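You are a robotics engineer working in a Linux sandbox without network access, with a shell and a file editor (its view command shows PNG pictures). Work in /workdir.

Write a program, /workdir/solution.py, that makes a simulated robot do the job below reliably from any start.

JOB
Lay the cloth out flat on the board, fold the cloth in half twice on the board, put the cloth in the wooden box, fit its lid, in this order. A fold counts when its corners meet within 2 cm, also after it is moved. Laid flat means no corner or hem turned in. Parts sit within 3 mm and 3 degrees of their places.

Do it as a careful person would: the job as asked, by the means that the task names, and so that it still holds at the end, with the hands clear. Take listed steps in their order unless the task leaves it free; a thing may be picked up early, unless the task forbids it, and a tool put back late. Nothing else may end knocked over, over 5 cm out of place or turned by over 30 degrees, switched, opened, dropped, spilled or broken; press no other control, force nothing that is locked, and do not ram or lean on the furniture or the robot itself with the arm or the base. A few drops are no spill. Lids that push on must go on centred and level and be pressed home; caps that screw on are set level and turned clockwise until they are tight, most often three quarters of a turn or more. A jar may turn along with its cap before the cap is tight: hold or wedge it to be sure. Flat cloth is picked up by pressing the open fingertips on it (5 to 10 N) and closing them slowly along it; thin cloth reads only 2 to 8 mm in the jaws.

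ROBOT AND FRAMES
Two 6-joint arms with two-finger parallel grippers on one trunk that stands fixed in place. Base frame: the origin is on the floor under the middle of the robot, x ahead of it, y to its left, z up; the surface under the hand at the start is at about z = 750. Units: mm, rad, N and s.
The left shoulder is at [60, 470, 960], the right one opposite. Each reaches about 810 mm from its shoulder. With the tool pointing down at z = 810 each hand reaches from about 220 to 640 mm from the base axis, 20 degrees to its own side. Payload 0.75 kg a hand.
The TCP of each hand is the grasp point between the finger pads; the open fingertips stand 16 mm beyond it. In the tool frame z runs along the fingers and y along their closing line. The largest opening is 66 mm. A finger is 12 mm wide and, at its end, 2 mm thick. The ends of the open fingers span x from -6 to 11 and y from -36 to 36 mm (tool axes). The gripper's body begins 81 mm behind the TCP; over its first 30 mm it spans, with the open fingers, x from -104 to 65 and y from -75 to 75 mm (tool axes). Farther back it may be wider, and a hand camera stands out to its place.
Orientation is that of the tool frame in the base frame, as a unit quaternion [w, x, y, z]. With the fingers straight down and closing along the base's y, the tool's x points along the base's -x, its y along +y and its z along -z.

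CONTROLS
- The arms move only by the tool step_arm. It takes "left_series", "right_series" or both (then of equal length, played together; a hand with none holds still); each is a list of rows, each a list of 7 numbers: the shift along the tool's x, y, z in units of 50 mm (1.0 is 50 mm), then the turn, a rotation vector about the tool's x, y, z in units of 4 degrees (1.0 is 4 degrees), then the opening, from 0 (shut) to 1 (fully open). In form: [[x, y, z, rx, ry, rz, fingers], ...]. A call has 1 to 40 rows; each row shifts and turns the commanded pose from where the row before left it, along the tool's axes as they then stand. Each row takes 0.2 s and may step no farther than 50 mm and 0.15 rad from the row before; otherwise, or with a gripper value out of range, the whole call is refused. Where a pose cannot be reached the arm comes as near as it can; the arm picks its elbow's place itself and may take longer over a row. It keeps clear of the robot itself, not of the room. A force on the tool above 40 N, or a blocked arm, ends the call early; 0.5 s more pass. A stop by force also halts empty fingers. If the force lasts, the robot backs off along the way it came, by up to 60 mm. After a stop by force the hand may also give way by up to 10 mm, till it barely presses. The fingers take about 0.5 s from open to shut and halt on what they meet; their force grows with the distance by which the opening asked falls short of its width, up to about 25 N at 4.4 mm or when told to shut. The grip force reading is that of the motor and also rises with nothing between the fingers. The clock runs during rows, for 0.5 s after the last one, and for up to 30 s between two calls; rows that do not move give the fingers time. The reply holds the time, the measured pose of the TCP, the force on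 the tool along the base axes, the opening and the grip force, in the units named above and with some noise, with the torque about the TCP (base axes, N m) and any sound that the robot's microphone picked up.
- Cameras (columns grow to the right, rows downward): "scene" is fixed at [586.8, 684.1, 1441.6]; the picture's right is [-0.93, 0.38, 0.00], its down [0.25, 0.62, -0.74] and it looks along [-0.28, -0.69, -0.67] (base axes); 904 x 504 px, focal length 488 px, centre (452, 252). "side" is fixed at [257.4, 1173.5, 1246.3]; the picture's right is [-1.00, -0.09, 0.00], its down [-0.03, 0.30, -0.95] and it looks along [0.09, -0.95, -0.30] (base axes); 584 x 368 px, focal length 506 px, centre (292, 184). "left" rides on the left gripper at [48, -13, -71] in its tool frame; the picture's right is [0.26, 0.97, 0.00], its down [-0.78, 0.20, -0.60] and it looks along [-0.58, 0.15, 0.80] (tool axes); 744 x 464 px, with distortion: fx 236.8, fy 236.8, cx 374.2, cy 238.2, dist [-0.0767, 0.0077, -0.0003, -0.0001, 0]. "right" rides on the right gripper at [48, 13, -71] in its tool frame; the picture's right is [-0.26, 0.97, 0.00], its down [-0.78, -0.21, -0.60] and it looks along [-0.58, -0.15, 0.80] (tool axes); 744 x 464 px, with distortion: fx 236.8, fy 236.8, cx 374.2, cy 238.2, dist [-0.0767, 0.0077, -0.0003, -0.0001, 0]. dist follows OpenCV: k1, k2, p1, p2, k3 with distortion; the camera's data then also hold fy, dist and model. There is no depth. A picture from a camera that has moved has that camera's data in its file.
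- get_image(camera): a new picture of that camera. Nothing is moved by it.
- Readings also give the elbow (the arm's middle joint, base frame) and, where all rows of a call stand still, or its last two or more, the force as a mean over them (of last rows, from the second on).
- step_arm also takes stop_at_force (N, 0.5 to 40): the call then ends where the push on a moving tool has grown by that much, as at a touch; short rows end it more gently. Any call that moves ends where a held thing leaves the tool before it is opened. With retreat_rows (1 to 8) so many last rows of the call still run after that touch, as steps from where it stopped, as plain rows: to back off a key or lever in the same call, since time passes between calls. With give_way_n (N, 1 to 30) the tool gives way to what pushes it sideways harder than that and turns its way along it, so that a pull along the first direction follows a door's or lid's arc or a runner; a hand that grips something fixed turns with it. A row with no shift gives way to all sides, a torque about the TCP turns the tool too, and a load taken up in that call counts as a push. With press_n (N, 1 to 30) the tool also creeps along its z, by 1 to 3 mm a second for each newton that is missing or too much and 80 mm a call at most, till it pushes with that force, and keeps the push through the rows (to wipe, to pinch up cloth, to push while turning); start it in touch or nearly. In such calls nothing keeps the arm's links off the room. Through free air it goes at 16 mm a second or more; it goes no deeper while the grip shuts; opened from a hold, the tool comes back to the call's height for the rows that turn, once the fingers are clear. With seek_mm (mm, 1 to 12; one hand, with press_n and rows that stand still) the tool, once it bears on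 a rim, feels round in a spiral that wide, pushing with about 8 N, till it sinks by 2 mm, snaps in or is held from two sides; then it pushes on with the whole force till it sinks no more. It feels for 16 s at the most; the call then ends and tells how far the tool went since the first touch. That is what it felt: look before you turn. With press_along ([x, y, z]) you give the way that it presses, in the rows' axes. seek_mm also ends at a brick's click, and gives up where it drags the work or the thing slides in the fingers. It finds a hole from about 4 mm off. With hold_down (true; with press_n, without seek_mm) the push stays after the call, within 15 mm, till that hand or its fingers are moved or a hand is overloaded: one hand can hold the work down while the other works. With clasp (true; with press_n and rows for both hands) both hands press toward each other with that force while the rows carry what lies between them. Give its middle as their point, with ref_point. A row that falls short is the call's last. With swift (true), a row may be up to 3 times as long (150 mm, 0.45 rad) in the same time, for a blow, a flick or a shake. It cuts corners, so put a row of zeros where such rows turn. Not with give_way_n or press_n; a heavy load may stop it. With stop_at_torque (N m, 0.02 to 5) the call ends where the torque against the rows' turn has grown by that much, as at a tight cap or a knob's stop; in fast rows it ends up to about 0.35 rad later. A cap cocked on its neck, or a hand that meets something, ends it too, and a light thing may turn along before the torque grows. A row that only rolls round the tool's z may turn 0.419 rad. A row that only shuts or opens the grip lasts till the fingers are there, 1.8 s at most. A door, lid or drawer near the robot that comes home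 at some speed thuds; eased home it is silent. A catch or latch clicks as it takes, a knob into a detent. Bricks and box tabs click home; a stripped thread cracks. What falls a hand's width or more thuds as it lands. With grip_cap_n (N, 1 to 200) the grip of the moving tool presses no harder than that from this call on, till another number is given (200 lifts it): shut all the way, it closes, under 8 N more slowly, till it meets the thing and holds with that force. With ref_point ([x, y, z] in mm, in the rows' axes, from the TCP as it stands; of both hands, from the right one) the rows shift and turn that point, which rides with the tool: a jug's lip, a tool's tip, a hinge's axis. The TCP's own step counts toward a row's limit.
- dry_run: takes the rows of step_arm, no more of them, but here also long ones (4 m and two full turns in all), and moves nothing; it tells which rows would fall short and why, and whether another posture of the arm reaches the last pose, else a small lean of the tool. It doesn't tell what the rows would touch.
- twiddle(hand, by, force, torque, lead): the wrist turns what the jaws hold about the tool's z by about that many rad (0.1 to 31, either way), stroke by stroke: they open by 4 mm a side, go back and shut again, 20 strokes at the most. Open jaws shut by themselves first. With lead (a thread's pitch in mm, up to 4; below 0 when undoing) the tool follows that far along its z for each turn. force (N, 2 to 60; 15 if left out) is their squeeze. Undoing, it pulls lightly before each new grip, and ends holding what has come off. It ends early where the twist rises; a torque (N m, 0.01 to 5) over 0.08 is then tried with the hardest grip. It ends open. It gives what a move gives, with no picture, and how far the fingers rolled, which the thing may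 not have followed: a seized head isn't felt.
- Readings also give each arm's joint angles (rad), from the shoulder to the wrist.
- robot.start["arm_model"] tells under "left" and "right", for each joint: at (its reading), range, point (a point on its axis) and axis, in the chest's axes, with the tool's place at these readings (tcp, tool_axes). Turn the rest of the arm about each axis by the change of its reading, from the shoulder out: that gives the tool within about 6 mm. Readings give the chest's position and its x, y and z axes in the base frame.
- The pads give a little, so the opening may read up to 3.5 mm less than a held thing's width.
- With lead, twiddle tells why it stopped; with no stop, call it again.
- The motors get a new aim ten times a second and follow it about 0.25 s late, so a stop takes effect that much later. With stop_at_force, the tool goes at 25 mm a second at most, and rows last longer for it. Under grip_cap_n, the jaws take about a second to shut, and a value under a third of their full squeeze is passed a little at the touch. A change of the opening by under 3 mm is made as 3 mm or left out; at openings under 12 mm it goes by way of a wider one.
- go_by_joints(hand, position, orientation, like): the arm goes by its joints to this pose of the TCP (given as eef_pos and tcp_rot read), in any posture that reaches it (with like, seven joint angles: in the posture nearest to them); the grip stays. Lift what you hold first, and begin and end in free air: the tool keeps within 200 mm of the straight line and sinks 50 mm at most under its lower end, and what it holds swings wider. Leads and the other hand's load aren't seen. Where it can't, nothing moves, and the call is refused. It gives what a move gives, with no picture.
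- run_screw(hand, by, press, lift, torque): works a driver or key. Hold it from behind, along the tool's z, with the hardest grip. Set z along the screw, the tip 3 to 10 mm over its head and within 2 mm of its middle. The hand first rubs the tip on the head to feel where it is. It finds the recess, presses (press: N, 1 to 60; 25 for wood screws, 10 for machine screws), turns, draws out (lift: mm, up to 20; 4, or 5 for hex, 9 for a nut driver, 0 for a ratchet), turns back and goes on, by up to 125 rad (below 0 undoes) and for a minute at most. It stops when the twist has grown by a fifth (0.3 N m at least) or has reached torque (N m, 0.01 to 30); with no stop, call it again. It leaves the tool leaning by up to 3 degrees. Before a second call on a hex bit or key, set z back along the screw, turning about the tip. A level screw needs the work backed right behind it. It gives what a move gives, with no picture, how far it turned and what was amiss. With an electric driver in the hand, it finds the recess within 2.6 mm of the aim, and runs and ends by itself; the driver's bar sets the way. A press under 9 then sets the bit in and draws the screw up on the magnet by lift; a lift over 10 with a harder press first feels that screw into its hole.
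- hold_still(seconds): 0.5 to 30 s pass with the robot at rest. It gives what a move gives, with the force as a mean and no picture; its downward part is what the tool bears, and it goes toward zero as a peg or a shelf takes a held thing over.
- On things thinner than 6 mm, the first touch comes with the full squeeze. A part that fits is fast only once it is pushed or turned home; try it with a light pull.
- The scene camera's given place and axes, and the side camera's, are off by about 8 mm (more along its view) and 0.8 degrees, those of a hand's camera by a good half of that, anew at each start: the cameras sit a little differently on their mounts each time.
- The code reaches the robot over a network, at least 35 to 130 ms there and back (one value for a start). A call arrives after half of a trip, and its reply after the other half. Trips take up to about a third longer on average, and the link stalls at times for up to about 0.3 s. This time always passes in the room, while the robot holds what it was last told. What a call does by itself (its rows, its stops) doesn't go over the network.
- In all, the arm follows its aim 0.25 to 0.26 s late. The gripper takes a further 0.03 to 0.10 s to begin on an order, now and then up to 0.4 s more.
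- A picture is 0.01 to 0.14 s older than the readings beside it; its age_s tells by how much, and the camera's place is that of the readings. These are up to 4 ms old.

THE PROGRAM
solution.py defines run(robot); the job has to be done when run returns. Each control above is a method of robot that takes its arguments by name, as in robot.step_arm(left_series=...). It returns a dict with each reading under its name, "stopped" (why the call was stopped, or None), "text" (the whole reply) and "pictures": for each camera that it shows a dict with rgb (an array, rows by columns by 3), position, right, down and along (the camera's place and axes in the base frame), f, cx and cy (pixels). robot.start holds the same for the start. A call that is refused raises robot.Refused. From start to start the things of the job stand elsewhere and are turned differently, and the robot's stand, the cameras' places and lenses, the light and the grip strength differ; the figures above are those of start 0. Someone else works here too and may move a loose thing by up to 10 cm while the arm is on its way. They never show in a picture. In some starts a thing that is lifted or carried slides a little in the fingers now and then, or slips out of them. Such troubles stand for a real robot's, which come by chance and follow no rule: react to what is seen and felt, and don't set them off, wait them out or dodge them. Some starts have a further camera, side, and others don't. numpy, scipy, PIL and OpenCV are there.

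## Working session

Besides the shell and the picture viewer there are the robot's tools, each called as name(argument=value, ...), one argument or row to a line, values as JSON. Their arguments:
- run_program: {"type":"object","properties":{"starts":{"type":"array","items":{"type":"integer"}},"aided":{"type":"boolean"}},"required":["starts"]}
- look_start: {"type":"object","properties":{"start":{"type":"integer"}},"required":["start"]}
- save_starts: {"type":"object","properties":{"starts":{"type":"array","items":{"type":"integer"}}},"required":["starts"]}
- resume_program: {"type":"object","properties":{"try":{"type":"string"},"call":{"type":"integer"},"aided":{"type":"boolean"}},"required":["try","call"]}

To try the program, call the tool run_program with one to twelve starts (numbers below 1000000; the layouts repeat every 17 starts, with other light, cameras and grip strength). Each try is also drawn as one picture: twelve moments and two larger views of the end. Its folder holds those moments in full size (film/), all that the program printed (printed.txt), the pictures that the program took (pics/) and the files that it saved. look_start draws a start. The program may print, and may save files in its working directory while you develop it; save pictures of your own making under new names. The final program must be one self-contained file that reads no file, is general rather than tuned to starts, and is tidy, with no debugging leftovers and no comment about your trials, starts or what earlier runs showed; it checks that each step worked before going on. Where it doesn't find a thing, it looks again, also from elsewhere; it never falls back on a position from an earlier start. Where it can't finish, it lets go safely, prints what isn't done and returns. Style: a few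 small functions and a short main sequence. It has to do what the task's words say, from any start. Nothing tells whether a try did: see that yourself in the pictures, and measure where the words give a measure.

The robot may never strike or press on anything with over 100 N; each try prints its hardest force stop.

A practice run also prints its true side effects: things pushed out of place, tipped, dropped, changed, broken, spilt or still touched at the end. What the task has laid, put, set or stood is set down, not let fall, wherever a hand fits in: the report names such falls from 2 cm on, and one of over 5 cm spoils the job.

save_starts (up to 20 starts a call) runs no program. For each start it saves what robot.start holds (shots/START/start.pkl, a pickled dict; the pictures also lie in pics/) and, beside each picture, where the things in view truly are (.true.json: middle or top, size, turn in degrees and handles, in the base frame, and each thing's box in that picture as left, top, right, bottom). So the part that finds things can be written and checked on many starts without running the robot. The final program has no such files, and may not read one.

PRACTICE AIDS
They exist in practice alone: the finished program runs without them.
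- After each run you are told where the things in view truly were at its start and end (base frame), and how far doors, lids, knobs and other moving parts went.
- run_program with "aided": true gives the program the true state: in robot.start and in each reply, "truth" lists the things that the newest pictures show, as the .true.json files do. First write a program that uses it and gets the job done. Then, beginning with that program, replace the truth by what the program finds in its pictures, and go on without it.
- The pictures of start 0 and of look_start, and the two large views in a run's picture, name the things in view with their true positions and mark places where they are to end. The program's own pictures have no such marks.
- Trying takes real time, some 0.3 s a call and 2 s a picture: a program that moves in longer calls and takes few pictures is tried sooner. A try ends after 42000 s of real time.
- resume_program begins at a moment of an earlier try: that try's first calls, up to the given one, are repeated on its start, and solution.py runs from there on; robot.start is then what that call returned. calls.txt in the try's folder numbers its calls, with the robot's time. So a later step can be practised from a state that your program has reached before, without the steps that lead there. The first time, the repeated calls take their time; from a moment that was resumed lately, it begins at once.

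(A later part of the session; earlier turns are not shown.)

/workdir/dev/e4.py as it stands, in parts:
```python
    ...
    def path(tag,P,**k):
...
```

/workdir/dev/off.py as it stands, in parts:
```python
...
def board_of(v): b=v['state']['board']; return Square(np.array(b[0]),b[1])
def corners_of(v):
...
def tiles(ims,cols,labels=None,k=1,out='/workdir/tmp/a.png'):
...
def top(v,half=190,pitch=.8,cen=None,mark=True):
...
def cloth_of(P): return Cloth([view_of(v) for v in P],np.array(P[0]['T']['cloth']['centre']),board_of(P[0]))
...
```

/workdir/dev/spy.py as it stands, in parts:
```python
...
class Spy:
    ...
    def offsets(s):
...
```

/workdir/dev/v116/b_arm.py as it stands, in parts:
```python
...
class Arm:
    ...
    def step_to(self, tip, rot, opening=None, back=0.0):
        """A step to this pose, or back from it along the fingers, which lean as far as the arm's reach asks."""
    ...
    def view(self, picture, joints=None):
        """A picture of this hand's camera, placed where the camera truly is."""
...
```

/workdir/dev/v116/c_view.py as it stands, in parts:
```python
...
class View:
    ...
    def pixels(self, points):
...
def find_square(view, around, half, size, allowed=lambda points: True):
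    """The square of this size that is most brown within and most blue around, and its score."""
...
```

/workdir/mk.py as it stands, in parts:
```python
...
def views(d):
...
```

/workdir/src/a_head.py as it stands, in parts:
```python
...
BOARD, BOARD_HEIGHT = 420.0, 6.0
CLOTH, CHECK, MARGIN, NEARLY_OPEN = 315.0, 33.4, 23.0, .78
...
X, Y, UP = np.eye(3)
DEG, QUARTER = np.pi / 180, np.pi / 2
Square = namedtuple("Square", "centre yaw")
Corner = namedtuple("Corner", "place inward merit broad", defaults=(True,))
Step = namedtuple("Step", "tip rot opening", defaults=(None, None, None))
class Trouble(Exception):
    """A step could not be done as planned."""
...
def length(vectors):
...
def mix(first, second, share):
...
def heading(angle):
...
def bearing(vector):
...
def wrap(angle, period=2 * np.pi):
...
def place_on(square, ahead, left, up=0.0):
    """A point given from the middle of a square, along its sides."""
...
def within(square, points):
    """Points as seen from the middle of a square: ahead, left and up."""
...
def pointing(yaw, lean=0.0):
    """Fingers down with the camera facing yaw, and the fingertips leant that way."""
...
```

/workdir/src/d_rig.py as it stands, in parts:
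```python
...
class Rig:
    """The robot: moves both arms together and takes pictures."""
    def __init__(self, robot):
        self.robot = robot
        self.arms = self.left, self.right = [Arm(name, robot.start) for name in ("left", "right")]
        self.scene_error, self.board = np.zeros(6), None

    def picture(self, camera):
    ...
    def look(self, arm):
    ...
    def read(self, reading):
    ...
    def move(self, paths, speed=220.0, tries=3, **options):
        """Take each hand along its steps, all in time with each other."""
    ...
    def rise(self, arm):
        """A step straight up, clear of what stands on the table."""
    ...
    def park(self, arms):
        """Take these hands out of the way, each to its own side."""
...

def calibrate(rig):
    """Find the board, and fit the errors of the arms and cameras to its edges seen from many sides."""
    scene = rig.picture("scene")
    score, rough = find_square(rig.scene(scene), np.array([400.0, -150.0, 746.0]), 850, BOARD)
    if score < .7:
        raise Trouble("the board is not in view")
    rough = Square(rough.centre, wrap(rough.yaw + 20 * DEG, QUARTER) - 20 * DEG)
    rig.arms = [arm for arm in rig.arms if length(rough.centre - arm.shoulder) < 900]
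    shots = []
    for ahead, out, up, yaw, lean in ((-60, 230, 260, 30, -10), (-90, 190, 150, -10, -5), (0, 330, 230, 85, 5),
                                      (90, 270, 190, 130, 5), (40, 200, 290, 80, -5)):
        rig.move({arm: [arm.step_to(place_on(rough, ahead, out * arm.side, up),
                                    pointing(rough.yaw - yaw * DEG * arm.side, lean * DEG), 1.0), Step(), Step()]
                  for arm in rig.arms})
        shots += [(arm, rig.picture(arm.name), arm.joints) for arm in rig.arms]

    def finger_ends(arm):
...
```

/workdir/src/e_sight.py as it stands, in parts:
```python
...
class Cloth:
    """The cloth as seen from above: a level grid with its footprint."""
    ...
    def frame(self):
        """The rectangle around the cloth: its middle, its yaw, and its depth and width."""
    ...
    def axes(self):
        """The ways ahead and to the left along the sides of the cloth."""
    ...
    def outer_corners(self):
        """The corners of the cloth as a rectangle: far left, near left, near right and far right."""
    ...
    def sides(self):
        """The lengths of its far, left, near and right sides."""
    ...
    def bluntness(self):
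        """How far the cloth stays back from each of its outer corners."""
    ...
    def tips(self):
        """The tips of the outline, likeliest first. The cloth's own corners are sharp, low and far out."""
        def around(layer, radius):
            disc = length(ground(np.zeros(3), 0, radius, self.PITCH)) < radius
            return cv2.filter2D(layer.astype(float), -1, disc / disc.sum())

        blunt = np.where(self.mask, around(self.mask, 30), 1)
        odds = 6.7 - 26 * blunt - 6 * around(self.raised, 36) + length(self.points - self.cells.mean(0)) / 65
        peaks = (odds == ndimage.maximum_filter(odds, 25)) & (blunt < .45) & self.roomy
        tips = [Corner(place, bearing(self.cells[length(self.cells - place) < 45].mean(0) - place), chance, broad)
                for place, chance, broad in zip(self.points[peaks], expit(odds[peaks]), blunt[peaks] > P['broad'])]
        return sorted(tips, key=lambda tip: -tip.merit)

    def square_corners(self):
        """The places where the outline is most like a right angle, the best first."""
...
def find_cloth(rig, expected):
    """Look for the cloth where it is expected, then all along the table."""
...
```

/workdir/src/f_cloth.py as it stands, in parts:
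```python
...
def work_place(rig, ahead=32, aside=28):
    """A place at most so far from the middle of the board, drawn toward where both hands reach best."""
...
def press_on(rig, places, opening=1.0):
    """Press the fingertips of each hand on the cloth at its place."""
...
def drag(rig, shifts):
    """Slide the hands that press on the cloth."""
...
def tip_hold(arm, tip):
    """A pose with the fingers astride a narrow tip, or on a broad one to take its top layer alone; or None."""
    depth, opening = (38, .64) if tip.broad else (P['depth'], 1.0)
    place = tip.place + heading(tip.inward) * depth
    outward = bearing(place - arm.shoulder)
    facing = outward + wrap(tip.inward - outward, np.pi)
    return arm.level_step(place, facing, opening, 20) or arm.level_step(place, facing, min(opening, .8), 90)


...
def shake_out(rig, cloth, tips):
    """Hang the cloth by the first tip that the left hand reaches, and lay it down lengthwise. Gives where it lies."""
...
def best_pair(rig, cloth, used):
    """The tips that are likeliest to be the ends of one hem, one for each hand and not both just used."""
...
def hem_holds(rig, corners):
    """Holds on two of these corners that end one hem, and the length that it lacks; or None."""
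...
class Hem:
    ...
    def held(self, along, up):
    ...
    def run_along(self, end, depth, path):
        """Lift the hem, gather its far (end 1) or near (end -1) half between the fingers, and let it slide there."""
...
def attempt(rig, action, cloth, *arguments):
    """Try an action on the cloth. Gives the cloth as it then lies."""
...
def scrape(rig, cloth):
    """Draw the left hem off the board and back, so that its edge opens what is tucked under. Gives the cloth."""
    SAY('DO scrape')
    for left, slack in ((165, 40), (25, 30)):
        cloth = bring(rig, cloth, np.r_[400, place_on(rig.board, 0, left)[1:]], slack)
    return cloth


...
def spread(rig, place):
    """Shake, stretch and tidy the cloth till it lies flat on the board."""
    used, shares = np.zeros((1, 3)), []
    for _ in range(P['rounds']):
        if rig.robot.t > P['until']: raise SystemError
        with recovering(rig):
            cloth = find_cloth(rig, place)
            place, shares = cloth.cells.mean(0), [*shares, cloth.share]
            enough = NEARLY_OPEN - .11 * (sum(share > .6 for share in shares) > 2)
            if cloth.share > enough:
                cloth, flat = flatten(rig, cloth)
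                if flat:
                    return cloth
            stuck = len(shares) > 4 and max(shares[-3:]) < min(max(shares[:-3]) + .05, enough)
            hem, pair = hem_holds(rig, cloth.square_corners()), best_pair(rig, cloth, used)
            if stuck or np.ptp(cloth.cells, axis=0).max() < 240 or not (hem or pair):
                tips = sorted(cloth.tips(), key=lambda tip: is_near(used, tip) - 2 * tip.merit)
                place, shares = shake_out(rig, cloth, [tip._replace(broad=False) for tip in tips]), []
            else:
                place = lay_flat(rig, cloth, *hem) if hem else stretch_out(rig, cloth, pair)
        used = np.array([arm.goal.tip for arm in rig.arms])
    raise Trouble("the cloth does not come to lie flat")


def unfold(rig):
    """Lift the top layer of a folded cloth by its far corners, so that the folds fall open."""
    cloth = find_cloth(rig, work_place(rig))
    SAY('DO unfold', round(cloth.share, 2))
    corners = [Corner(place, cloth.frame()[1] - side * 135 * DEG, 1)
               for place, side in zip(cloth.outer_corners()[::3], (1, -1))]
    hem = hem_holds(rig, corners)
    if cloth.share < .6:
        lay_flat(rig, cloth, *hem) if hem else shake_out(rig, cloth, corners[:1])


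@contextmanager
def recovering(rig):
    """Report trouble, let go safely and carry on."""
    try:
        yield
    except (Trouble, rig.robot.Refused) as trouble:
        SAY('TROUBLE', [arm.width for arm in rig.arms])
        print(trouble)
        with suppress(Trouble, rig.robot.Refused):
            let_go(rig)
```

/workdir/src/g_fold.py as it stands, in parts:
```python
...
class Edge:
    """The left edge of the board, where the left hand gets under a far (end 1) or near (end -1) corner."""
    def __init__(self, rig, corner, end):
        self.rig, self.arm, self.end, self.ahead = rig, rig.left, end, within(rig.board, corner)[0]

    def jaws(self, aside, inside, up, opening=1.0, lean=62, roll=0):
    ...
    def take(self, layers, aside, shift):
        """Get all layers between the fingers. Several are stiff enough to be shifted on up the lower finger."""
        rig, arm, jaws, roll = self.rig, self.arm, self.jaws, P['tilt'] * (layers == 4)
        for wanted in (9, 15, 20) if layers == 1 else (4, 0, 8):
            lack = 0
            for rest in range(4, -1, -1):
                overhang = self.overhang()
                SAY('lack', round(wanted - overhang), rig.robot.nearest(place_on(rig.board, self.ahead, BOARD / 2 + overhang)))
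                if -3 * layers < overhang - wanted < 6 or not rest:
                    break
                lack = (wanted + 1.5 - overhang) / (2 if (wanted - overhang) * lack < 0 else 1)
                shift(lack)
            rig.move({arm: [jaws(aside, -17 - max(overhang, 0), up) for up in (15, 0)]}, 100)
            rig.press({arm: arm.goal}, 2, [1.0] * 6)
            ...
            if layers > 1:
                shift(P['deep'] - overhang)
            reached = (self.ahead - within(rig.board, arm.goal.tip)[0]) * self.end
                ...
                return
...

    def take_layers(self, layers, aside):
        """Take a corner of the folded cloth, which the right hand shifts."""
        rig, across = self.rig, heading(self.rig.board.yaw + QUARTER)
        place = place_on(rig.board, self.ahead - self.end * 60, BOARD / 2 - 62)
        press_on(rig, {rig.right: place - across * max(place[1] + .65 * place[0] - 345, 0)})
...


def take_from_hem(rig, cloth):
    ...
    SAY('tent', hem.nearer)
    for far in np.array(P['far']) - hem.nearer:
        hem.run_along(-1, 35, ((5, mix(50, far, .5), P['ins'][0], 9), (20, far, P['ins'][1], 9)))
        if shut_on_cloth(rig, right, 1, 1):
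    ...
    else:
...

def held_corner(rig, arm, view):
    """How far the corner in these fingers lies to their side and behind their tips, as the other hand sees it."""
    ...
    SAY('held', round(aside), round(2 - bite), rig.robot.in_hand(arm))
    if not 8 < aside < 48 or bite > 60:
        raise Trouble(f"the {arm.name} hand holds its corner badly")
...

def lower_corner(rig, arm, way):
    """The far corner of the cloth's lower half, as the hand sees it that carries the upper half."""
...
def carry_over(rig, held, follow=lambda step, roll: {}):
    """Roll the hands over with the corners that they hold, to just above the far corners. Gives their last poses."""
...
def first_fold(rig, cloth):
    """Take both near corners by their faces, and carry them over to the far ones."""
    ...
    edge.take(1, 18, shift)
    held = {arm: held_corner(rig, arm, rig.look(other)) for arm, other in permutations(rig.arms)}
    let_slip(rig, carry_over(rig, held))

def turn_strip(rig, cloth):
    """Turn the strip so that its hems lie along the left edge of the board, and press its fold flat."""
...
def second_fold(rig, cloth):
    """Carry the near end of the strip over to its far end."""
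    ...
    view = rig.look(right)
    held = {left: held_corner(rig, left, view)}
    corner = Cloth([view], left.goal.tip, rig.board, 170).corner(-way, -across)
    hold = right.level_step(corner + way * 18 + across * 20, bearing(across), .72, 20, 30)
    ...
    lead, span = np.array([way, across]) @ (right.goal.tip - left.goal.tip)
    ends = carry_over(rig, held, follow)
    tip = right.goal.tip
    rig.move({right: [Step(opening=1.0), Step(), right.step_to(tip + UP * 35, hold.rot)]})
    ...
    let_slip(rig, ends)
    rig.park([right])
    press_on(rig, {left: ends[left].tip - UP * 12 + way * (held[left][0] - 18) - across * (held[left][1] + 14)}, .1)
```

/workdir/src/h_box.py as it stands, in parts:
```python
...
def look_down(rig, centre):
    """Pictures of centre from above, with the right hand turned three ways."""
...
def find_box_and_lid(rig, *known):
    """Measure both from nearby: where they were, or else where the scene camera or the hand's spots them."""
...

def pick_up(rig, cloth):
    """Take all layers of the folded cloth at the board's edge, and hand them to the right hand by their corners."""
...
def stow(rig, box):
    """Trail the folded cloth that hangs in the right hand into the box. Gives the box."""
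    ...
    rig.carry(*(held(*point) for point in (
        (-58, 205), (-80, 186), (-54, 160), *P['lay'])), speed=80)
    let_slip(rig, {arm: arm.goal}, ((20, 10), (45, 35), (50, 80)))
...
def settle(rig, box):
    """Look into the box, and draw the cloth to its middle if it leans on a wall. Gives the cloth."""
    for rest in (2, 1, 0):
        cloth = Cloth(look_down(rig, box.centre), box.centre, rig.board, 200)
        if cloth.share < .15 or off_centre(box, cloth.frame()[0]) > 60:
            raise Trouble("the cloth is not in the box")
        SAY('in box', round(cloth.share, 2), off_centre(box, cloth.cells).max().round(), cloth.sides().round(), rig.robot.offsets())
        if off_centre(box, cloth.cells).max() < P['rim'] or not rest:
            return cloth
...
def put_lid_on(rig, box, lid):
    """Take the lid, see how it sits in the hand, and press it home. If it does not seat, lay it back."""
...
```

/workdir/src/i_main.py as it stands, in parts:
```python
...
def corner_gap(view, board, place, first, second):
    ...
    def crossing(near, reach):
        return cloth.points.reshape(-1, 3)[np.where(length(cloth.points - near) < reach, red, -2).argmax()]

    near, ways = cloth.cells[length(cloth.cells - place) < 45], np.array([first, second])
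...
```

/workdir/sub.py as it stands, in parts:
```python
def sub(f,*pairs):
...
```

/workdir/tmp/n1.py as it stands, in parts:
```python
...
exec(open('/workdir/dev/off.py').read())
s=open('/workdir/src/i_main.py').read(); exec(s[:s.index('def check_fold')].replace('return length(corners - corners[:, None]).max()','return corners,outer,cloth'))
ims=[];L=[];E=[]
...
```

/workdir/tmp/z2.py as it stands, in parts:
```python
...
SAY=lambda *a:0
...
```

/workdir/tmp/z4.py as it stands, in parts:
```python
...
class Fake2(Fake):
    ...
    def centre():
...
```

```bash
cd /workdir && cat tmp/n3.py; python tmp/n3.py '11[68]' R,L | cut -c1-150
```

```text
"""landing error budget"""
import sys,re,glob,numpy as np,pickle
np.set_printoptions(precision=1,suppress=True,linewidth=200)
R=[]
for d in sorted(glob.glob(f'/workdir/runs/{sys.argv[1]}_start*')):
    order=None; H=[];Lo=[]; laid=None
    for l in open(d+'/printed.txt'):
        m=re.search(r'(\[\[[-\d, \[\]]+\]\]) open=',l)
        if not m: continue
        c=np.array(eval(m[1][m[1].rfind('[['):]),float); n=int(l[1:l.index(' ')]) if l[0]=='#' else 0
        if ' flat? ' in l or 'DO slide' in l: flat=c
        if ' tent ' in l: k=flat-flat.mean(0); order=[int((k[:,:2]@w).argmax()) for w in ((1,-1),(-1,-1),(-1,1),(1,1))]; H=[];Lo=[]
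        h=re.search(r'held (\S+) (\S+) (\[\[.*?\]\])',l)
        if h: H.append((float(h[1]),float(h[2]),np.array(eval(h[3])),n))
        if ' lower ' in l: Lo.append((np.array(re.search(r'lower \[(.*?)\]',l)[1].split(),float),c[order]))
        if "'laid'" in l and Lo: laid=c[order]; tips=[np.array(eval(x)) for x in re.findall(r'\d, array\((\[.*?\])\)',l)]
        if ' check ' in l and Lo and laid is not None:
            c=c[order]
            for i,(lo,hi) in enumerate((([3],[2]),([0],[1])) if len(Lo)==2 else (([0,1],[2,3]),)):
                R.append(dict(d=d.split('/')[-1],n=H[i][3],kind='F2' if len(Lo)==1 else 'LR'[i],est=np.array(H[i][:2]),true=H[i][2],lerr=Lo[i][0],low=Lo[i][1][lo],laid=laid[hi]-tips[i],tip=tips[i],fin=c[hi]-tips[i],lfin=c[lo]-tips[i]))
            H=[];Lo=[];laid=None
pickle.dump(R,open('tmp/land.pkl','wb'))
f=lambda a:str(np.round(a).astype(int).tolist()).replace(', ',' ').replace('[[','[').replace(']]',']').replace('] [','|')
for k in sys.argv[2].split(','):
    print(k,'est  true-in-hand  laid-tip  final-tip  lower-tip  lowerr')
    for r in R:
        if r['kind']==k: print(r['d'][-2:],r['n'],f(r['est']),f(r['true']),f(r['laid']),f(r['fin']),f(r['lfin'][:,:2]),f(r['lerr']),'=>',f((r['fin'].mean(0)-r['lfin'].mean(0))[:2]))
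R est  true-in-hand  laid-tip  final-tip  lower-tip  lowerr
34 307 [32 -28] [24 4 -32] [27 -26 21] [32 -30 -12] [34 -33] [-7 2] => [-2 3]
36 365 [36 -40] [24 0 -38] [31 -37 25] [33 -47 -13] [41 -49] [-4 0] => [-8 2]
39 230 [31 -29] [29 -9 -36] [34 -19 23] [39 -25 -13] [34 -24] [-1 0] => [5 -1]
40 261 [0 -12] [13 9 25] [28 3 -15] [26 -1 -16] [7 -14] [-6 -4] => [19 13]
42 307 [40 -23] [32 -9 -23] [36 -16 25] [36 -25 -3] [45 -30] [0 4] => [-9 5]
45 342 [34 -29] [28 4 -24] [33 -24 20] [31 -30 -10] [35 -35] [-7 -2] => [-4 5]
46 389 [22 -56] [11 3 -40] [34 -31 23] [41 -42 -19] [33 -60] [-4 0] => [8 18]
47 254 [30 -33] [27 9 -27] [27 -30 16] [29 -36 -6] [25 -42] [1 2] => [4 6]
48 127 [27 -31] [25 5 -29] [36 -30 22] [41 -35 -17] [36 -35] [-10 -6] => [5 0]
48 376 [23 -31] [24 8 -9] [36 -14 12] [36 -22 -13] [31 -35] [-10 -6] => [5 13]
48 981 [33 -33] [34 8 -27] [41 -38 11] [49 -38 -19] [37 -40] [-5 -4] => [12 2]
49 544 [25 -33] [18 -5 -42] [33 -26 34] [35 -36 -8] [32 -33] [-4 -2] => [3 -3]
50 285 [38 -28] [23 15 -25] [27 -26 7] [32 -27 -17] [39 -32] [-4 3] => [-7 5]
50 891 [36 -31] [24 -5 -33] [27 -28 27] [35 -34 -11] [40 -31] [-7 -1] => [-5 -3]
51 316 [25 -37] [-1 6 -56] [2 -48 35] [20 -53 -18] [31 -45] [-6 -3] => [-11 -8]
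52 505 [31 -21] [27 -6 -30] [29 -32 18] [34 -32 -19] [34 -28] [-3 -1] => [0 -4]
52 747 [26 -27] [19 -3 -37] [20 -31 30] [29 -37 -14] [29 -33] [-5 -3] => [0 -4]
53 303 [35 -25] [30 -9 -31] [42 -22 31] [45 -32 -3] [41 -32] [0 1] => [4 0]
53 643 [35 -38] [21 9 -35] [30 -35 23] [32 -41 -12] [42 -40] [-4 -5] => [-10 -1]
54 281 [20 -30] [7 1 -42] [7 -32 24] [22 -36 -21] [27 -34] [-5 -4] => [-5 -2]
54 733 [34 -17] [26 -12 -20] [27 0 26] [40 -40 -20] [35 -29] [0 0] => [5 -11]
56 323 [28 -32] [23 3 -26] [34 -17 15] [32 -26 -7] [32 -32] [-2 2] => [0 6]
57 237 [22 -35] [19 6 -27] [26 -20 14] [31 -32 -18] [30 -36] [-8 -3] => [1 4]
57 803 [24 -31] [21 -2 -22] [30 -9 21] [32 -32 -6] [25 -31] [1 -4] => [7 -1]
58 473 [38 -34] [23 0 -44] [33 -34 36] [34 -41 7] [37 -38] [4 -11] => [-3 -3]
58 678 [24 -25] [18 -14 -29] [29 -12 40] [28 -26 8] [32 -31] [-4 -5] => [-4 5]
59 200 [15 -2] [42 -2 8] [8 34 -15] [7 36 -16] [17 -11] [-1 3] => [-10 47]
59 583 [36 -47] [21 -2 -43] [28 -36 30] [34 -48 -12] [39 -53] [0 3] => [-5 5]
60 200 [26 -13] [26 -1 -20] [25 -13 11] [22 -21 -12] [23 -20] [3 -1] => [-1 -1]
60 465 [29 -17] [27 -5 -27] [22 -22 12] [25 -25 -16] [23 -27] [6 3] => [2 2]
60 736 [33 -31] [25 3 -32] [20 -27 15] [22 -43 -14] [27 -36] [5 -1] => [-5 -7]
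L est  true-in-hand  laid-tip  final-tip  lower-tip  lowerr
34 306 [14 -3] [11 -6 -6] [13 10 9] [21 6 -15] [20 4] [-2 12] => [1 2]
36 364 [21 -2] [17 0 -3] [26 0 8] [27 2 -10] [37 -3] [-9 7] => [-10 5]
39 229 [20 -8] [20 -1 -11] [9 22 6] [14 23 -17] [16 22] [1 1] => [-2 1]
40 260 [23 -2] [24 -2 -4] [16 6 2] [17 14 -18] [14 9] [3 -1] => [3 5]
42 306 [24 -14] [21 -1 -10] [30 10 11] [32 14 -12] [34 16] [-12 6] => [-2 -2]
45 341 [27 -15] [20 -13 -10] [23 13 3] [26 11 -15] [28 14] [-5 6] => [-2 -3]
46 388 [32 -2] [28 0 -11] [26 5 10] [28 12 -10] [30 8] [4 2] => [-2 4]
47 253 [17 -2] [18 0 -6] [18 5 4] [17 8 -13] [19 5] [-4 3] => [-2 3]
48 126 [28 -2] [24 0 -10] [30 2 6] [32 5 -18] [33 2] [-1 3] => [-1 3]
48 375 [31 -2] [26 11 -13] [34 1 12] [25 7 -8] [33 -1] [0 4] => [-8 8]
48 980 [23 -2] [20 13 -3] [23 -7 12] [27 -2 -7] [24 -1] [0 5] => [3 -1]
49 543 [24 -6] [14 -3 -7] [7 12 7] [11 15 -14] [16 17] [6 3] => [-5 -2]
50 284 [21 -7] [14 -3 -12] [17 11 11] [20 12 -16] [22 7] [-5 8] => [-2 5]
50 890 [18 -9] [16 9 -9] [22 8 20] [18 3 0] [20 9] [-1 11] => [-2 -6]
51 315 [24 -6] [22 -1 -9] [21 7 16] [27 -2 -2] [25 16] [-3 5] => [2 -18]
52 504 [13 -3] [13 -4 -6] [18 3 7] [29 -9 -14] [17 3] [-6 8] => [12 -12]
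52 746 [15 -8] [15 -4 -11] [16 8 11] [23 6 -16] [18 5] [-3 7] => [5 1]
53 302 [22 -2] [19 -2 -5] [26 5 8] [32 1 -16] [32 -2] [-7 10] => [0 3]
53 642 [32 -12] [30 1 -16] [38 12 17] [40 13 -10] [37 13] [-1 4] => [3 0]
54 280 [21 -4] [24 -2 -8] [27 7 10] [33 3 -19] [30 11] [-2 5] => [3 -8]
54 732 [26 -3] [26 0 -8] [28 6 11] [40 2 -13] [35 15] [-1 5] => [5 -13]
56 322 [17 -6] [7 -4 -5] [8 12 7] [13 19 -16] [23 15] [-4 3] => [-10 4]
57 236 [25 -2] [24 0 -9] [18 10 0] [18 12 -20] [20 10] [2 1] => [-2 2]
57 802 [26 -2] [24 -4 -6] [19 10 -5] [25 2 -20] [14 12] [7 -2] => [11 -10]
58 472 [21 -4] [19 2 -13] [28 9 20] [29 0 -2] [32 5] [-7 9] => [-3 -5]
58 677 [18 -2] [18 -1 -5] [24 4 12] [34 -2 -5] [16 -1] [-2 7] => [18 -1]
59 199 [28 -8] [26 -1 -10] [27 10 16] [35 16 -16] [29 17] [-4 2] => [6 -1]
59 582 [22 -14] [17 -2 -16] [19 19 14] [25 21 -15] [29 25] [-2 -1] => [-4 -4]
60 199 [17 -4] [24 0 -8] [24 4 6] [24 3 -16] [20 7] [-1 3] => [4 -4]
60 464 [10 -4] [18 0 -8] [19 6 3] [20 8 -8] [13 3] [-4 6] => [7 5]
60 735 [17 -6] [24 -4 -9] [26 7 1] [23 6 -19] [14 11] [2 0] => [9 -5]
```

```bash
cd /workdir && cat > tmp/o5.py <<'E'
import pickle,numpy as np
np.set_printoptions(precision=2,suppress=True)
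R=pickle.load(open('tmp/land.pkl','rb'))
for k in ('L','R','F2'):
    S=[r for r in R if r['kind']==k and abs(r['fin'].mean(0)-r['lfin'].mean(0))[:2].max()<25 and r['est'][0]>5]
    E=np.array([(r['fin'].mean(0)-r['lfin'].mean(0))[:2] for r in S]); F=np.array([r['est'] for r in S])
    if k=='F2': E[:,1]+=np.array([6*r['d'].startswith('116') for r in S])*0
    print(k,len(S),'est mean',F.mean(0),'sd',F.std(0),'err mean',E.mean(0),'sd',E.std(0), 'by run',[E[[r['d'].startswith(x) for r in S]].mean(0) for x in('116','118')])
    A=np.c_[F-F.mean(0),np.ones(len(S))]; c=np.linalg.lstsq(A,E,rcond=None)[0]; res=E-A@c
    print('  coef x',c[:,0],'y',c[:,1],'+-',np.sqrt(np.diag(np.linalg.inv(A.T@A)))*res.std(), 'res',res.std(0))
    print('  lerr',np.mean([r['lerr'] for r in S],0),np.std([r['lerr'] for r in S],0),'lower moved',np.std([(r['lfin']+r['tip']-r['low']).mean(0)[:2] for r in S],0),np.mean([(r['lfin']+r['tip']-r['low']).mean(0)[:2] for r in S],0))
E
python tmp/o5.py
```

```text
L 31 est mean [21.84 -5.35] sd [5.42 3.91] err mean [ 1.13 -1.42] sd [6.14 5.98] by run [array([-2.  ,  1.88]), array([ 2.22, -2.57])]
  coef x [-0.28  0.23  1.13] y [ 0.06  0.23 -1.42] +- [0.2  0.27 1.06] res [5.86 5.91]
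  lerr [-1.97  4.58] [4.06 3.46] lower moved [2.57 1.22] [1.77 0.94]
R 29 est mean [ 30.1  -30.52] sd [5.53 8.46] err mean [-0.62  1.1 ] sd [5.73 5.85] by run [array([-0.86,  5.43]), array([-0.55, -0.27])]
  coef x [-0.38  0.04 -0.62] y [-0.15 -0.3   1.1 ] +- [0.18 0.12 0.98] res [5.34 5.19]
  lerr [-2.76 -1.45] [4.15 3.35] lower moved [1.99 1.29] [ 1.55 -1.17]
F2 20 est mean [ 29.1  -25.25] sd [6.57 4.59] err mean [ 1.18 -0.6 ] sd [6.06 6.78] by run [array([ 1.57, -4.86]), array([0.96, 1.69])]
  coef x [ 0.14 -0.04  1.18] y [ 0.33  0.56 -0.6 ] +- [0.2  0.29 1.34] res [5.98 5.97]
  lerr [-0.1  3.8] [5.05 4.08] lower moved [1.57 1.74] [ 2.2  -0.28]
```

```bash
cd /workdir && cat > tmp/o6.py <<'E'
"""o6.py RUN: accepted flat states"""
exec(open('/workdir/dev/off.py').read())
ims=[];L=[]
for d in sorted(glob.glob(f'runs/{sys.argv[1]}_start*')):
    V=[v for v in mk.views(d[5:])]
    for i,v in enumerate(V[:-1]):
        if v['where'].startswith('spread') and V[i+1]['where'].startswith('first_fold'):
            P=V[i-1:i+1]; C=cloth_of(P); c=corners_of(v); oc=C.outer_corners(); k=length(c-oc[:,None]).argmin(1); c=c[k]
            s=length(c-np.roll(c,1,0)); dg=length(c[:2]-c[2:])
            print(d[-2:],v['n'],'open',v['T']['cloth']['lies_open'],'top',round(v['T']['cloth']['top_z']-v['T']['board']['top'][2]),'sides',s.astype(int),'diag',dg.astype(int),'off',length((c-oc)[:,:2]).astype(int),'z',(c[:,2]-board_of(v).centre[2]).astype(int),'blunt',C.bluntness().astype(int))
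            ims.append(top(P[0],185,1.6,mark=False)[::-1,::-1].copy()); L.append(f"{d[-2:]} {v['n']}")
tiles(ims,7,L)
E
python tmp/o6.py 118
```

```text
48 78 open 0.98 top 12 sides [310 301 309 313] diag [440 431] off [2 6 5 5] z [0 3 0 3] blunt [2 3 2 3]
48 327 open 0.97 top 10 sides [310 307 309 310] diag [435 439] off [2 5 4 3] z [0 0 0 1] blunt [4 2 4 2]
48 931 open 0.98 top 13 sides [307 308 307 306] diag [436 433] off [0 7 8 5] z [ 0  0 13  0] blunt [2 8 5 5]
49 472 open 0.96 top 13 sides [297 310 309 308] diag [438 427] off [2 1 3 9] z [12  1  1 13] blunt [1 3 3 7]
50 226 open 0.95 top 12 sides [307 307 302 302] diag [420 441] off [6 1 9 2] z [12  9 12  1] blunt [3 2 6 2]
50 812 open 0.97 top 18 sides [301 293 306 310] diag [433 423] off [10 11  3  5] z [18  1  1  1] blunt [ 5 11  4  2]
51 258 open 0.97 top 9 sides [315 308 308 312] diag [439 440] off [2 3 2 1] z [1 1 3 2] blunt [2 3 3 1]
52 452 open 0.94 top 16 sides [288 310 306 313] diag [421 440] off [8 2 3 5] z [0 0 7 1] blunt [2 2 3 2]
52 698 open 0.95 top 12 sides [311 307 302 305] diag [428 438] off [4 4 5 5] z [6 6 0 5] blunt [2 0 5 2]
53 252 open 0.97 top 10 sides [299 311 308 313] diag [436 434] off [7 5 2 3] z [0 6 0 0] blunt [5 3 3 4]
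53 567 open 0.96 top 13 sides [298 308 304 307] diag [424 436] off [7 4 7 3] z [ 1  7 12 10] blunt [6 1 7 5]
54 227 open 0.98 top 14 sides [315 310 312 313] diag [443 440] off [2 2 4 3] z [1 0 0 0] blunt [2 2 3 0]
54 603 open 0.98 top 8 sides [308 311 315 312] diag [443 437] off [1 3 4 2] z [4 0 0 0] blunt [3 2 2 1]
54 676 open 0.98 top 10 sides [312 303 315 309] diag [437 439] off [0 1 4 3] z [5 0 0 0] blunt [2 3 4 2]
56 153 open 0.98 top 10 sides [307 311 313 311] diag [444 434] off [0 4 5 1] z [5 3 2 9] blunt [0 4 3 0]
56 255 open 0.96 top 15 sides [310 301 307 308] diag [438 430] off [2 5 5 2] z [4 6 1 9] blunt [1 3 5 1]
57 167 open 1.0 top 7 sides [313 309 313 314] diag [443 441] off [0 1 4 4] z [1 1 3 1] blunt [2 1 2 3]
57 741 open 0.97 top 11 sides [309 297 304 308] diag [434 427] off [8 6 3 9] z [ 1  9  8 11] blunt [5 2 3 5]
58 425 open 0.97 top 21 sides [301 297 308 304] diag [437 419] off [ 3  7  3 12] z [10  0  0 20] blunt [4 7 3 9]
58 620 open 0.98 top 15 sides [307 299 305 310] diag [423 440] off [8 2 6 3] z [9 0 0 7] blunt [5 1 7 1]
59 152 open 0.98 top 15 sides [308 300 309 311] diag [431 438] off [ 4  3 10  4] z [ 0  4 14  2] blunt [ 6  2 10  2]
59 524 open 0.97 top 11 sides [310 313 307 300] diag [438 432] off [2 3 6 5] z [4 6 0 0] blunt [1 3 3 6]
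60 149 open 0.95 top 14 sides [309 306 304 306] diag [424 441] off [3 3 5 3] z [1 1 1 6] blunt [3 4 3 3]
60 417 open 0.97 top 14 sides [307 312 314 300] diag [431 440] off [6 2 5 4] z [9 1 1 8] blunt [7 3 5 1]
60 687 open 0.98 top 10 sides [306 306 309 311] diag [441 430] off [3 3 3 9] z [4 9 7 1] blunt [2 3 3 7]
```

View /workdir/tmp/a.png

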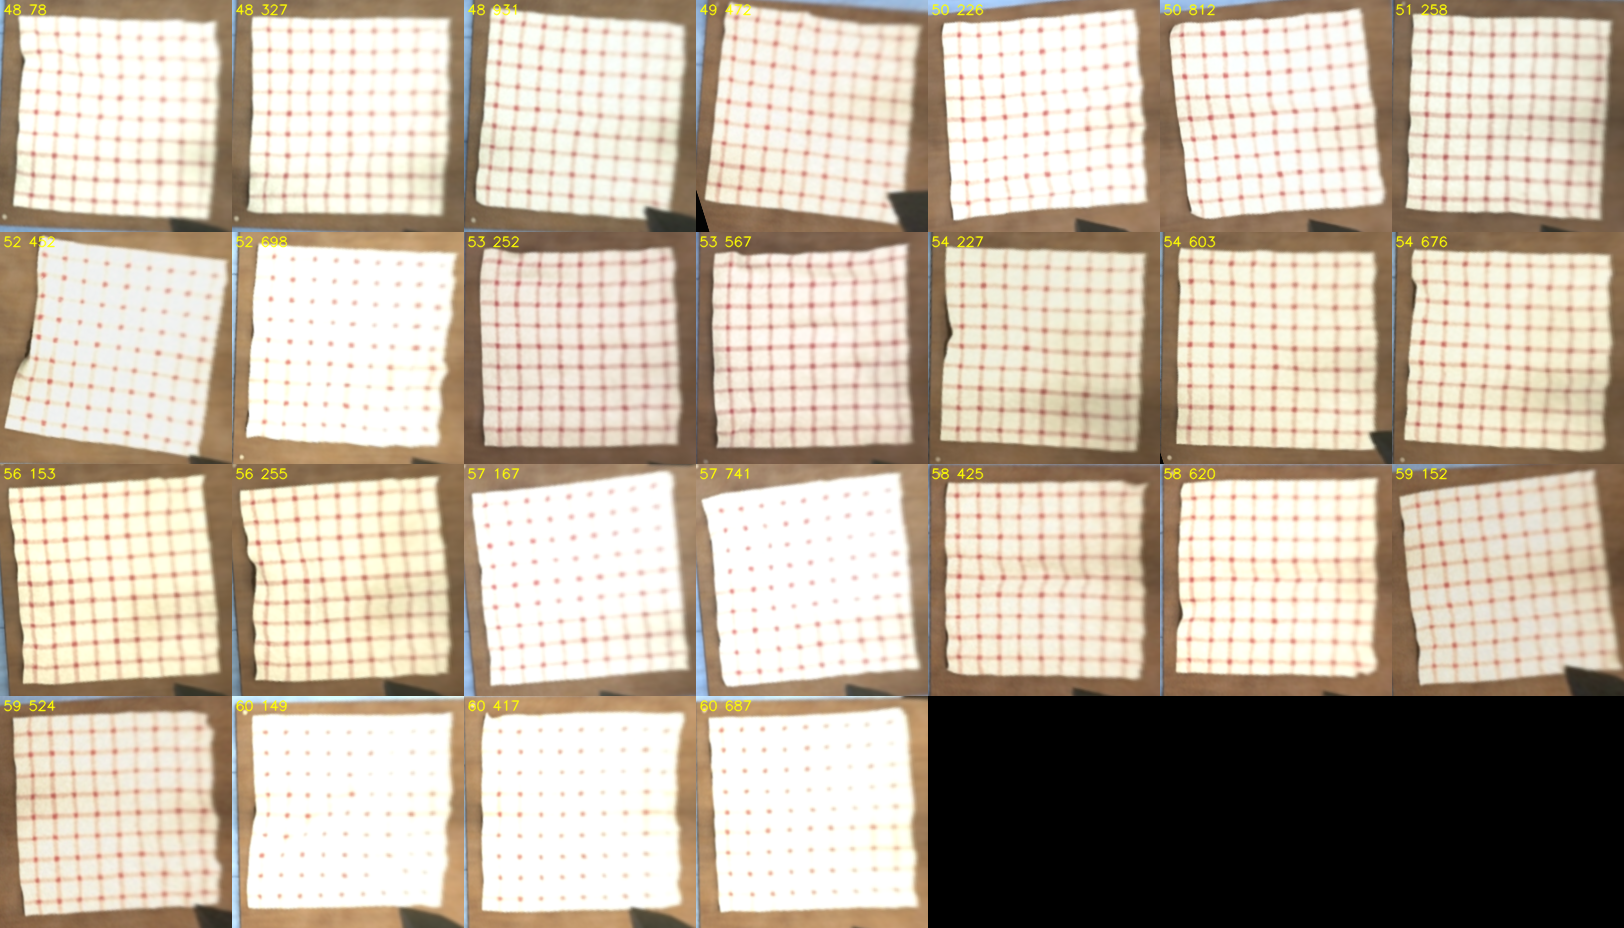

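```bash
cd /workdir && cp -r src dev/v118 && cat > tmp/ed.py <<'E'
import sys; sys.path.insert(0,'/workdir')
from sub import sub
sub('src/f_cloth.py',"(P['depth'], 1.0)","(27, 1.0)","range(P['rounds'])","range(18)",
 ("def unfold(rig):","@contextmanager"),'''def unfold(rig):
    """Hang a folded cloth by the corner of its top layer, so that the folds fall open."""
    cloth = find_cloth(rig, work_place(rig))
    SAY('DO unfold', round(cloth.share, 2))
    if cloth.share < .6:
        shake_out(rig, cloth, [Corner(cloth.outer_corners()[0], cloth.frame()[1] - 135 * DEG, 1)])


''',
 '''            hem, pair = hem_holds(rig, cloth.square_corners()), best_pair(rig, cloth, used)
''','''            unchanged = hem and len(shares) > 1 and abs(shares[-1] - shares[-2]) < .03
            hem, pair = not unchanged and hem_holds(rig, cloth.square_corners()), best_pair(rig, cloth, used)
''',"used, shares = np.zeros((1, 3)), []","used, shares, hem = np.zeros((1, 3)), [], None",
 "except (Trouble, rig.robot.Refused) as trouble:","except (Trouble, ValueError, rig.robot.Refused) as trouble:")
sub('src/e_sight.py',"P['broad']",".235")
sub('src/g_fold.py',"P['tilt'] * (layers == 4)","20 * (layers == 4)","P['deep']","26",
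 '''    for far in np.array(P['far']) - hem.nearer:
        hem.run_along(-1, 35, ((5, mix(50, far, .5), P['ins'][0], 9), (20, far, P['ins'][1], 9)))''',
 '''    for far in np.array([94, 90, 85]) - hem.nearer:
        hem.run_along(-1, 35, ((5, mix(50, far, .5), 33, 9), (20, far, 30, 9)))''',
 '''        self.rig, self.arm, self.end, self.ahead = rig, rig.left, end, within(rig.board, corner)[0]
''','''        self.rig, self.arm, self.end = rig, rig.left, end
        self.ahead, self.left, _ = within(rig.board, corner)
''',"self.ahead - self.end * 60, BOARD / 2 - 62)","self.ahead - self.end * 60, min(self.left, BOARD / 2) - 62)",
 "def held_corner(rig, arm, view):","def held_corner(rig, arm, view, usual):",
 ('''    if not 8 < aside < 48''',"def lower_corner"),'''    if (abs(np.subtract((aside, bite), usual)) > (18, 22)).any():
        raise Trouble(f"the {arm.name} hand holds its corner badly")
    aside, bite = mix(np.array(usual), (aside, bite), np.array([.75, .65]))
    return aside, -bite - 3


''',
 '''    held = {arm: held_corner(rig, arm, rig.look(other)) for arm, other in permutations(rig.arms)}
''','''    held = {left: held_corner(rig, left, rig.look(right), (24, 6)),
            right: held_corner(rig, right, rig.look(left), (29, 31))}
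''',
 '''    held = {left: held_corner(rig, left, view)}
''','''    aside, ahead = held_corner(rig, left, view, (29, 27))
''',
 '''    ends = carry_over(rig, held, follow)
''','''    # The upper half slips back a little when the folded cloth is carried, so it is laid a little long.
    ends = carry_over(rig, {left: (aside - 4, ahead)}, follow)
''',"way * (held[left][0] - 18) - across * (held[left][1] + 14)","way * (aside - 18) - across * (ahead + 14)")
sub('src/h_box.py',("def pick_up","    rig.park([right])"),'''def draw_in(rig, cloth):
    """Slide the folded cloth wholly onto the board, beside the place on its edge where it will be picked up."""
    corner = place_on(rig.board, 410 - place_on(rig.board, 0, BOARD / 2)[0], BOARD / 2 - 22)
    press_on(rig, {rig.left: cloth.frame()[0]})
    drag(rig, {rig.left: corner - cloth.outer_corners()[0]})


def pick_up(rig, cloth):
    """Take all layers of the folded cloth at the board's edge, and hand them to the right hand by their corners."""
    (left, right), (way, across) = rig.arms, cloth.axes()
    rig.park([left])
    Edge(rig, cloth.outer_corners()[0], 1).take_layers(4, 26)
''',"(-54, 160), *P['lay'])), speed=80)",'''(-54, 160), (-4, 103, 53, 45, 115),
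        (26, 66, 70, 57, 142), (37, 52, 80, 58, 152), (35, 30, 80, 44, 158))), speed=80)''',
 "P['rim']","100","Gives the cloth.","Gives the last views.",
 '''        cloth = Cloth(look_down(rig, box.centre), box.centre, rig.board, 200)
''','''        views = look_down(rig, box.centre)
        cloth = Cloth(views, box.centre, rig.board, 200)
''',"            return cloth\n","            return cloth, views\n","Gives the last views.","Gives it and the views.")
sub('src/d_rig.py',"np.zeros(6), None","np.zeros(6), Square(np.array([400.0, 0.0, 750.0]), 0.0)",
 ("def calibrate(rig):","    shots = []"),'''def spot_board(rig):
    """The rough place of the board, from the scene camera or else from the hands' cameras."""
    for arm in (None, None, rig.right, rig.left):
        score, rough = find_square(rig.look(arm) if arm else rig.scene(), rig.board.centre - UP * 4, 950, BOARD)
        if score > .7:
            return Square(rough.centre, wrap(rough.yaw + 20 * DEG, QUARTER) - 20 * DEG)
        rig.park(rig.arms)
    raise Trouble("the board is not in view")


def calibrate(rig, rough):
    """Fit the board's place, and the errors of the arms and cameras, to its edges seen from many sides."""
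    if any(length(rough.centre - arm.shoulder) > 900 for arm in rig.arms):
        raise Trouble("only one hand reaches the board")
    scene = rig.picture("scene")
''')
open('src/i_main.py','w').write('''# ---------------------------------------------------------------- checking the folds

def corner_gap(view, board, place, first, second):
    """How far apart the corners lie that face these two ways. The red checks tell where the top layer ends."""
    def overlap(way):
        ways = np.array([heading(bearing(way) + off * DEG) for off in range(-20, 21)])
        wave = max(red @ np.exp(2j * np.pi * cells @ ways.T / CHECK), key=abs)
        return way * (wrap(np.angle(wave) * CHECK / (2 * np.pi) + MARGIN + 6, CHECK) - 6)

    cloth = Cloth([view], place, board, 100)
    outer, inner = cloth.corner(first, second), ndimage.binary_erosion(cloth.mask, iterations=3)
    cells, colours = cloth.points[inner] - outer, view.colours(view.pixels(cloth.points))[inner]
    weights, red = np.exp(-(length(cells + (first + second) * 40) / 30) ** 2), np.log(colours[:, 0] / colours[:, 1])
    red = weights * (red - np.average(red, weights=weights))
    near = cloth.cells[length(cloth.cells - outer) < 45]
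    corners = np.array([outer + overlap(first) + overlap(second),
                        *(near[(near @ mix(first, second, share)).argmax()] for share in (.27, .73))])
    return length(corners - corners[:, None]).max()


def check_fold(rig, cloth, depth, width, views=(), limit=21):
    """Check the size of the folded cloth, and that its far corners meet in these views of the left and right ones."""
    (way, across), excess = cloth.axes(), cloth.sides() - (width, depth, width, depth)
    gaps = [np.median([corner_gap(view, rig.board, place, way, across * side) for view in of_corner])
            for of_corner, place, side in zip(views, cloth.outer_corners()[::3], (1, -1))]
    SAY('check', depth, width, excess.round(), 'gap', np.round(gaps), rig.robot.offsets())
    if max(gaps, default=0) > limit or excess.max() > 13 or excess.min() < -20:
        raise Trouble("the corners of the fold do not meet")


def close_ups(rig, cloth, arms):
    """Views of the far left corner of the cloth and, with both hands, of its far right one too."""
    rig.park([arm for arm in rig.arms if arm not in arms])
    rig.move({arm: [rig.rise(arm), arm.step_to(place, pointing(-arm.side * QUARTER), 1.0, 200), Step(), Step()]
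              for arm, place in zip(arms, cloth.outer_corners()[::3])})
    return [[rig.look(arm)] for arm in arms]


# ---------------------------------------------------------------- the job

def fold_twice(rig, cloth):
    """Fold the flat cloth to a strip, and the strip to a square. Gives where that then lies."""
    first_fold(rig, cloth)
    strip = find_cloth(rig, work_place(rig))
    check_fold(rig, strip, CLOTH / 2, CLOTH, close_ups(rig, strip, rig.arms))
    strip = find_cloth(rig, turn_strip(rig, strip))
    check_fold(rig, strip, CLOTH, CLOTH / 2)
    second_fold(rig, strip)
    square = attempt(rig, draw_in, find_cloth(rig, strip.frame()[0] + X * 30))
    check_fold(rig, square, CLOTH / 2, CLOTH / 2, close_ups(rig, square, [rig.left]))
    return square.frame()[0]


def put_in_box(rig, place, limit):
    """Carry the folded cloth into the box, where its corners must meet within limit. Gives the box and the lid."""
    box, lid = find_box_and_lid(rig)
    pick_up(rig, find_cloth(rig, place))
    box = stow(rig, box)
    square, views = settle(rig, box)
    check_fold(rig, square, CLOTH / 2, CLOTH / 2, [views], limit)
    return box, lid


def pack_cloth(rig):
    """Spread and fold the cloth and put it in the box, anew if a fold is not true. Gives the box and the lid."""
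    place = place_on(rig.board, 0, 300)
    for limit in np.linspace(17, 20, 7):
        with recovering(rig):
            return put_in_box(rig, fold_twice(rig, spread(rig, place)), limit)
        if rig.robot.t > P['until']: raise SystemError
        with recovering(rig):
            unfold(rig)
        place = work_place(rig)
    raise Trouble("the cloth is not folded and in the box, and the lid is not on")


def close_box(rig, places):
    for _ in range(4):
        with recovering(rig):
            places = find_box_and_lid(rig, places)
            return put_lid_on(rig, *places)
    raise Trouble("the lid is not on")


def find_board(rig):
    for _ in range(2):
        with recovering(rig):
            return calibrate(rig, spot_board(rig))
    raise Trouble("the cloth, the box and the lid are left as they were")


def run(robot):
    rig = Rig(robot)
    try:
        find_board(rig)
        places = pack_cloth(rig)
        close_box(rig, places)
    except Trouble as trouble:
        print("The job is not done:", trouble)
    with recovering(rig):
        rig.park(rig.arms)
''')
E
python tmp/ed.py; grep -n "P\[" src/*.py; cat tmp/z4.py | head -60; cat pz
```

```text
src/f_cloth.py:441:        if rig.robot.t > P['until']: raise SystemError
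src/g_fold.py:157:    goal = place_on(rig.board, 0, max(72, P['ymin'] - rig.board.centre[1]))
src/i_main.py:70:        if rig.robot.t > P['until']: raise SystemError
import sys,json; __name__='x'
exec(open('/workdir/tmp/z2.py').read()); exec(open('/workdir/dev/p.py').read())
class V0: place=np.array([300.,0,1000])
Bot.in_hand=Bot.offsets=lambda *a:0
class Fake2(Fake):
    def look(s,a): return V0
    def scene(s): return V0
    def press(s,holds,force,openings,slides=None,**k):
        Fake.press(s,holds,force,openings)
        for a in holds:
            if slides:
                a.goal=Step(a.goal.tip+slides[a]*sum(o>0 for o in openings),a.goal.rot)
                if not a.reaches(*a.goal[:2]): print('UNREACHED press',a.name,a.goal.tip,end=' ')
corner_gap=lambda *a:0; find_cloth=lambda r,p:(survey(r,C.cells.mean(0)),C)[1]; grip_knob=lambda r:0; Cloth=lambda *a:C; held_corner=lambda *a:(25,-25); fit_slab=lambda v,r,*a:r
_lc=lower_corner; lower_corner=lambda r,a,w:_lc(r,a,w)-w*45
Edge.overhang=lambda e:(e.rig.move({e.arm:[e.jaws(90,-50,90),e.jaws(90,-40,45)]}),5)[1]; shut_on_cloth=lambda *a:1
for n in range(17):
    if n==4: n=21
    f=glob.glob(f'/workdir/shots/{n}/pics/*scene.true.json')[0]; T=json.load(open(f)); T={t['name']:t for t in (T if isinstance(T,list) else T['things'])}
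    g=lambda t:t['yaw']*DEG
    rig=Fake2(S[0]); z=rig.board.centre[2]; B=rig.board=Square(np.array([*T['board']['top'][:2],z]),wrap(g(T['board']),QUARTER)); print(n,B.centre[:2],round(B.yaw/DEG),end=' ')
    w=work_place(rig); yaw=B.yaw/DEG
    box=Square(place_on(B,-91,-350,39),B.yaw); lid=Square(np.array([*T['wooden lid']['centre'][:2],z+8]),wrap(g(T['wooden lid']),QUARTER))
    def attempt(rig,action,cloth,*a):
        survey(rig,cloth.cells.mean(0)); action(rig,cloth,*a); survey(rig,cloth.cells.mean(0))
        if action is slide_cloth: return put(*a[0][:2],yaw,cloth.frame()[2])
        if action is turn_cloth: return put(*a[0][:2],yaw,cloth.frame()[2][::-1])
        return cloth
    def flat(): return put(*w[:2],yaw,(315,315))
    def two():
        goal=place_on(B,0,max(72,P['ymin']-B.centre[1]))
        p=turn_strip(rig,put(445,goal[1]-20,yaw,(157,320))); second_fold(rig,put(p[0],p[1],yaw,(315,160)))
    def three():
        p=place_on(B,np.clip(418-place_on(B,0,170)[0],-25,45)+25,150)
        pick_up(rig,put(*p[:2],yaw,(160,160))); stow(rig,box)
    def comb():
        c=tidy(rig,put(*w[:2],yaw,(292,292))); bring(rig,put(*open_place(rig)[:2],yaw,(315,315)),work_place(rig,25,25),16)
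    def rot(): h=handy_place(rig,65); turn_cloth(rig,put(h[0],h[1]-15,yaw,(315,315)),h)
    def s0(): stretch_hem(rig,flat(),0)
    def s1(): stretch_hem(rig,flat(),1)
    def s2(): stretch_hem(rig,flat(),2)
    def s3(): stretch_hem(rig,flat(),3)
    def one(): first_fold(rig,flat())
    def cu():
        goal=place_on(B,0,max(72,P['ymin']-B.centre[1])); check_fold(rig,put(495,goal[1]-15,yaw,(157,315)),157,315,20,rig.arms); unfold(rig); check_fold(rig,put(*box.centre[:2],yaw,(157,157)),157,157,20,[rig.right]); unfold(rig)
    def centre():
        for d in (-20,20): press_on(rig,{rig.right:place_on(box,d,20+d,-37)})
    for f in (cu,centre,comb,rot,s0,s1,s2,s3,one,two,three,lambda:put_lid_on(rig,box,lid)):
        try: survey(rig,w); f()
        except Trouble as t:
            if 'knob' not in str(t) and 'home' not in str(t): print('\n   ',f.__name__,t,[x.name+':'+x.line[:30] for x in traceback.extract_tb(t.__traceback__)[2:-1] if x.name[0]!='<'][-3:],end=' ')
    print()
#!/usr/bin/env python3
# pz RUN [starts]: compact course of the whole job
import sys,glob,re
for d in sorted(glob.glob(f'/workdir/runs/{sys.argv[1]}_*'),key=lambda d:int(d.split('start')[1])):
    if len(sys.argv)>2 and d.split('start')[1] not in sys.argv[2].split(','): continue
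    o=[];t=0
    for l in open(d+'/printed.txt'):
        m=re.match(r'#(\d+) t=(\d+)\S* real=\d+ (.*)',l)
        if not m:
            if l.strip() and not l.startswith(' '): o.append('!'+l.strip()[:40].replace(' ','_'))
            continue
        n,t,s=m.groups(); s=re.sub(r' ?\[\[[^a-z]*\]\] open=.*','',s) if not s.startswith('held') else re.sub(r'\]\] \[\[.*','',s)
        s=re.sub(r'np.float64|array|[(),]|\.(?=\D|$)|\.0\b','',s); s=re.sub(r'\[ +','[',re.sub(r' +\]',']',re.sub(' +',' ',s)))
        if s.startswith('flat?'): v=str(round(100*float(s.split()[1]))); o+=[v]*(o[-1:]!=[v])
        elif s.startswith('DO comb'): o.append('c'+s[8])
        elif s.startswith('DO'): o.append(s.split()[1][:2].upper())
        elif s.startswith('check'): o.append(f'\n   #{n} chk '+s.split(' ',3)[3])
        elif s.startswith('lack'): o.append('L'+s.split()[1])
        elif s.startswith('gripped'): o.append('G'+s.split()[1])
        elif s.startswith(('fit','hung','at edge','TROUBLE','top','mid','tent','before','in [','down',"'laid",'bit')): pass
        else: o.append('| '+s)
    print(d.split('start')[1]+':',*o,f't={t}')
```

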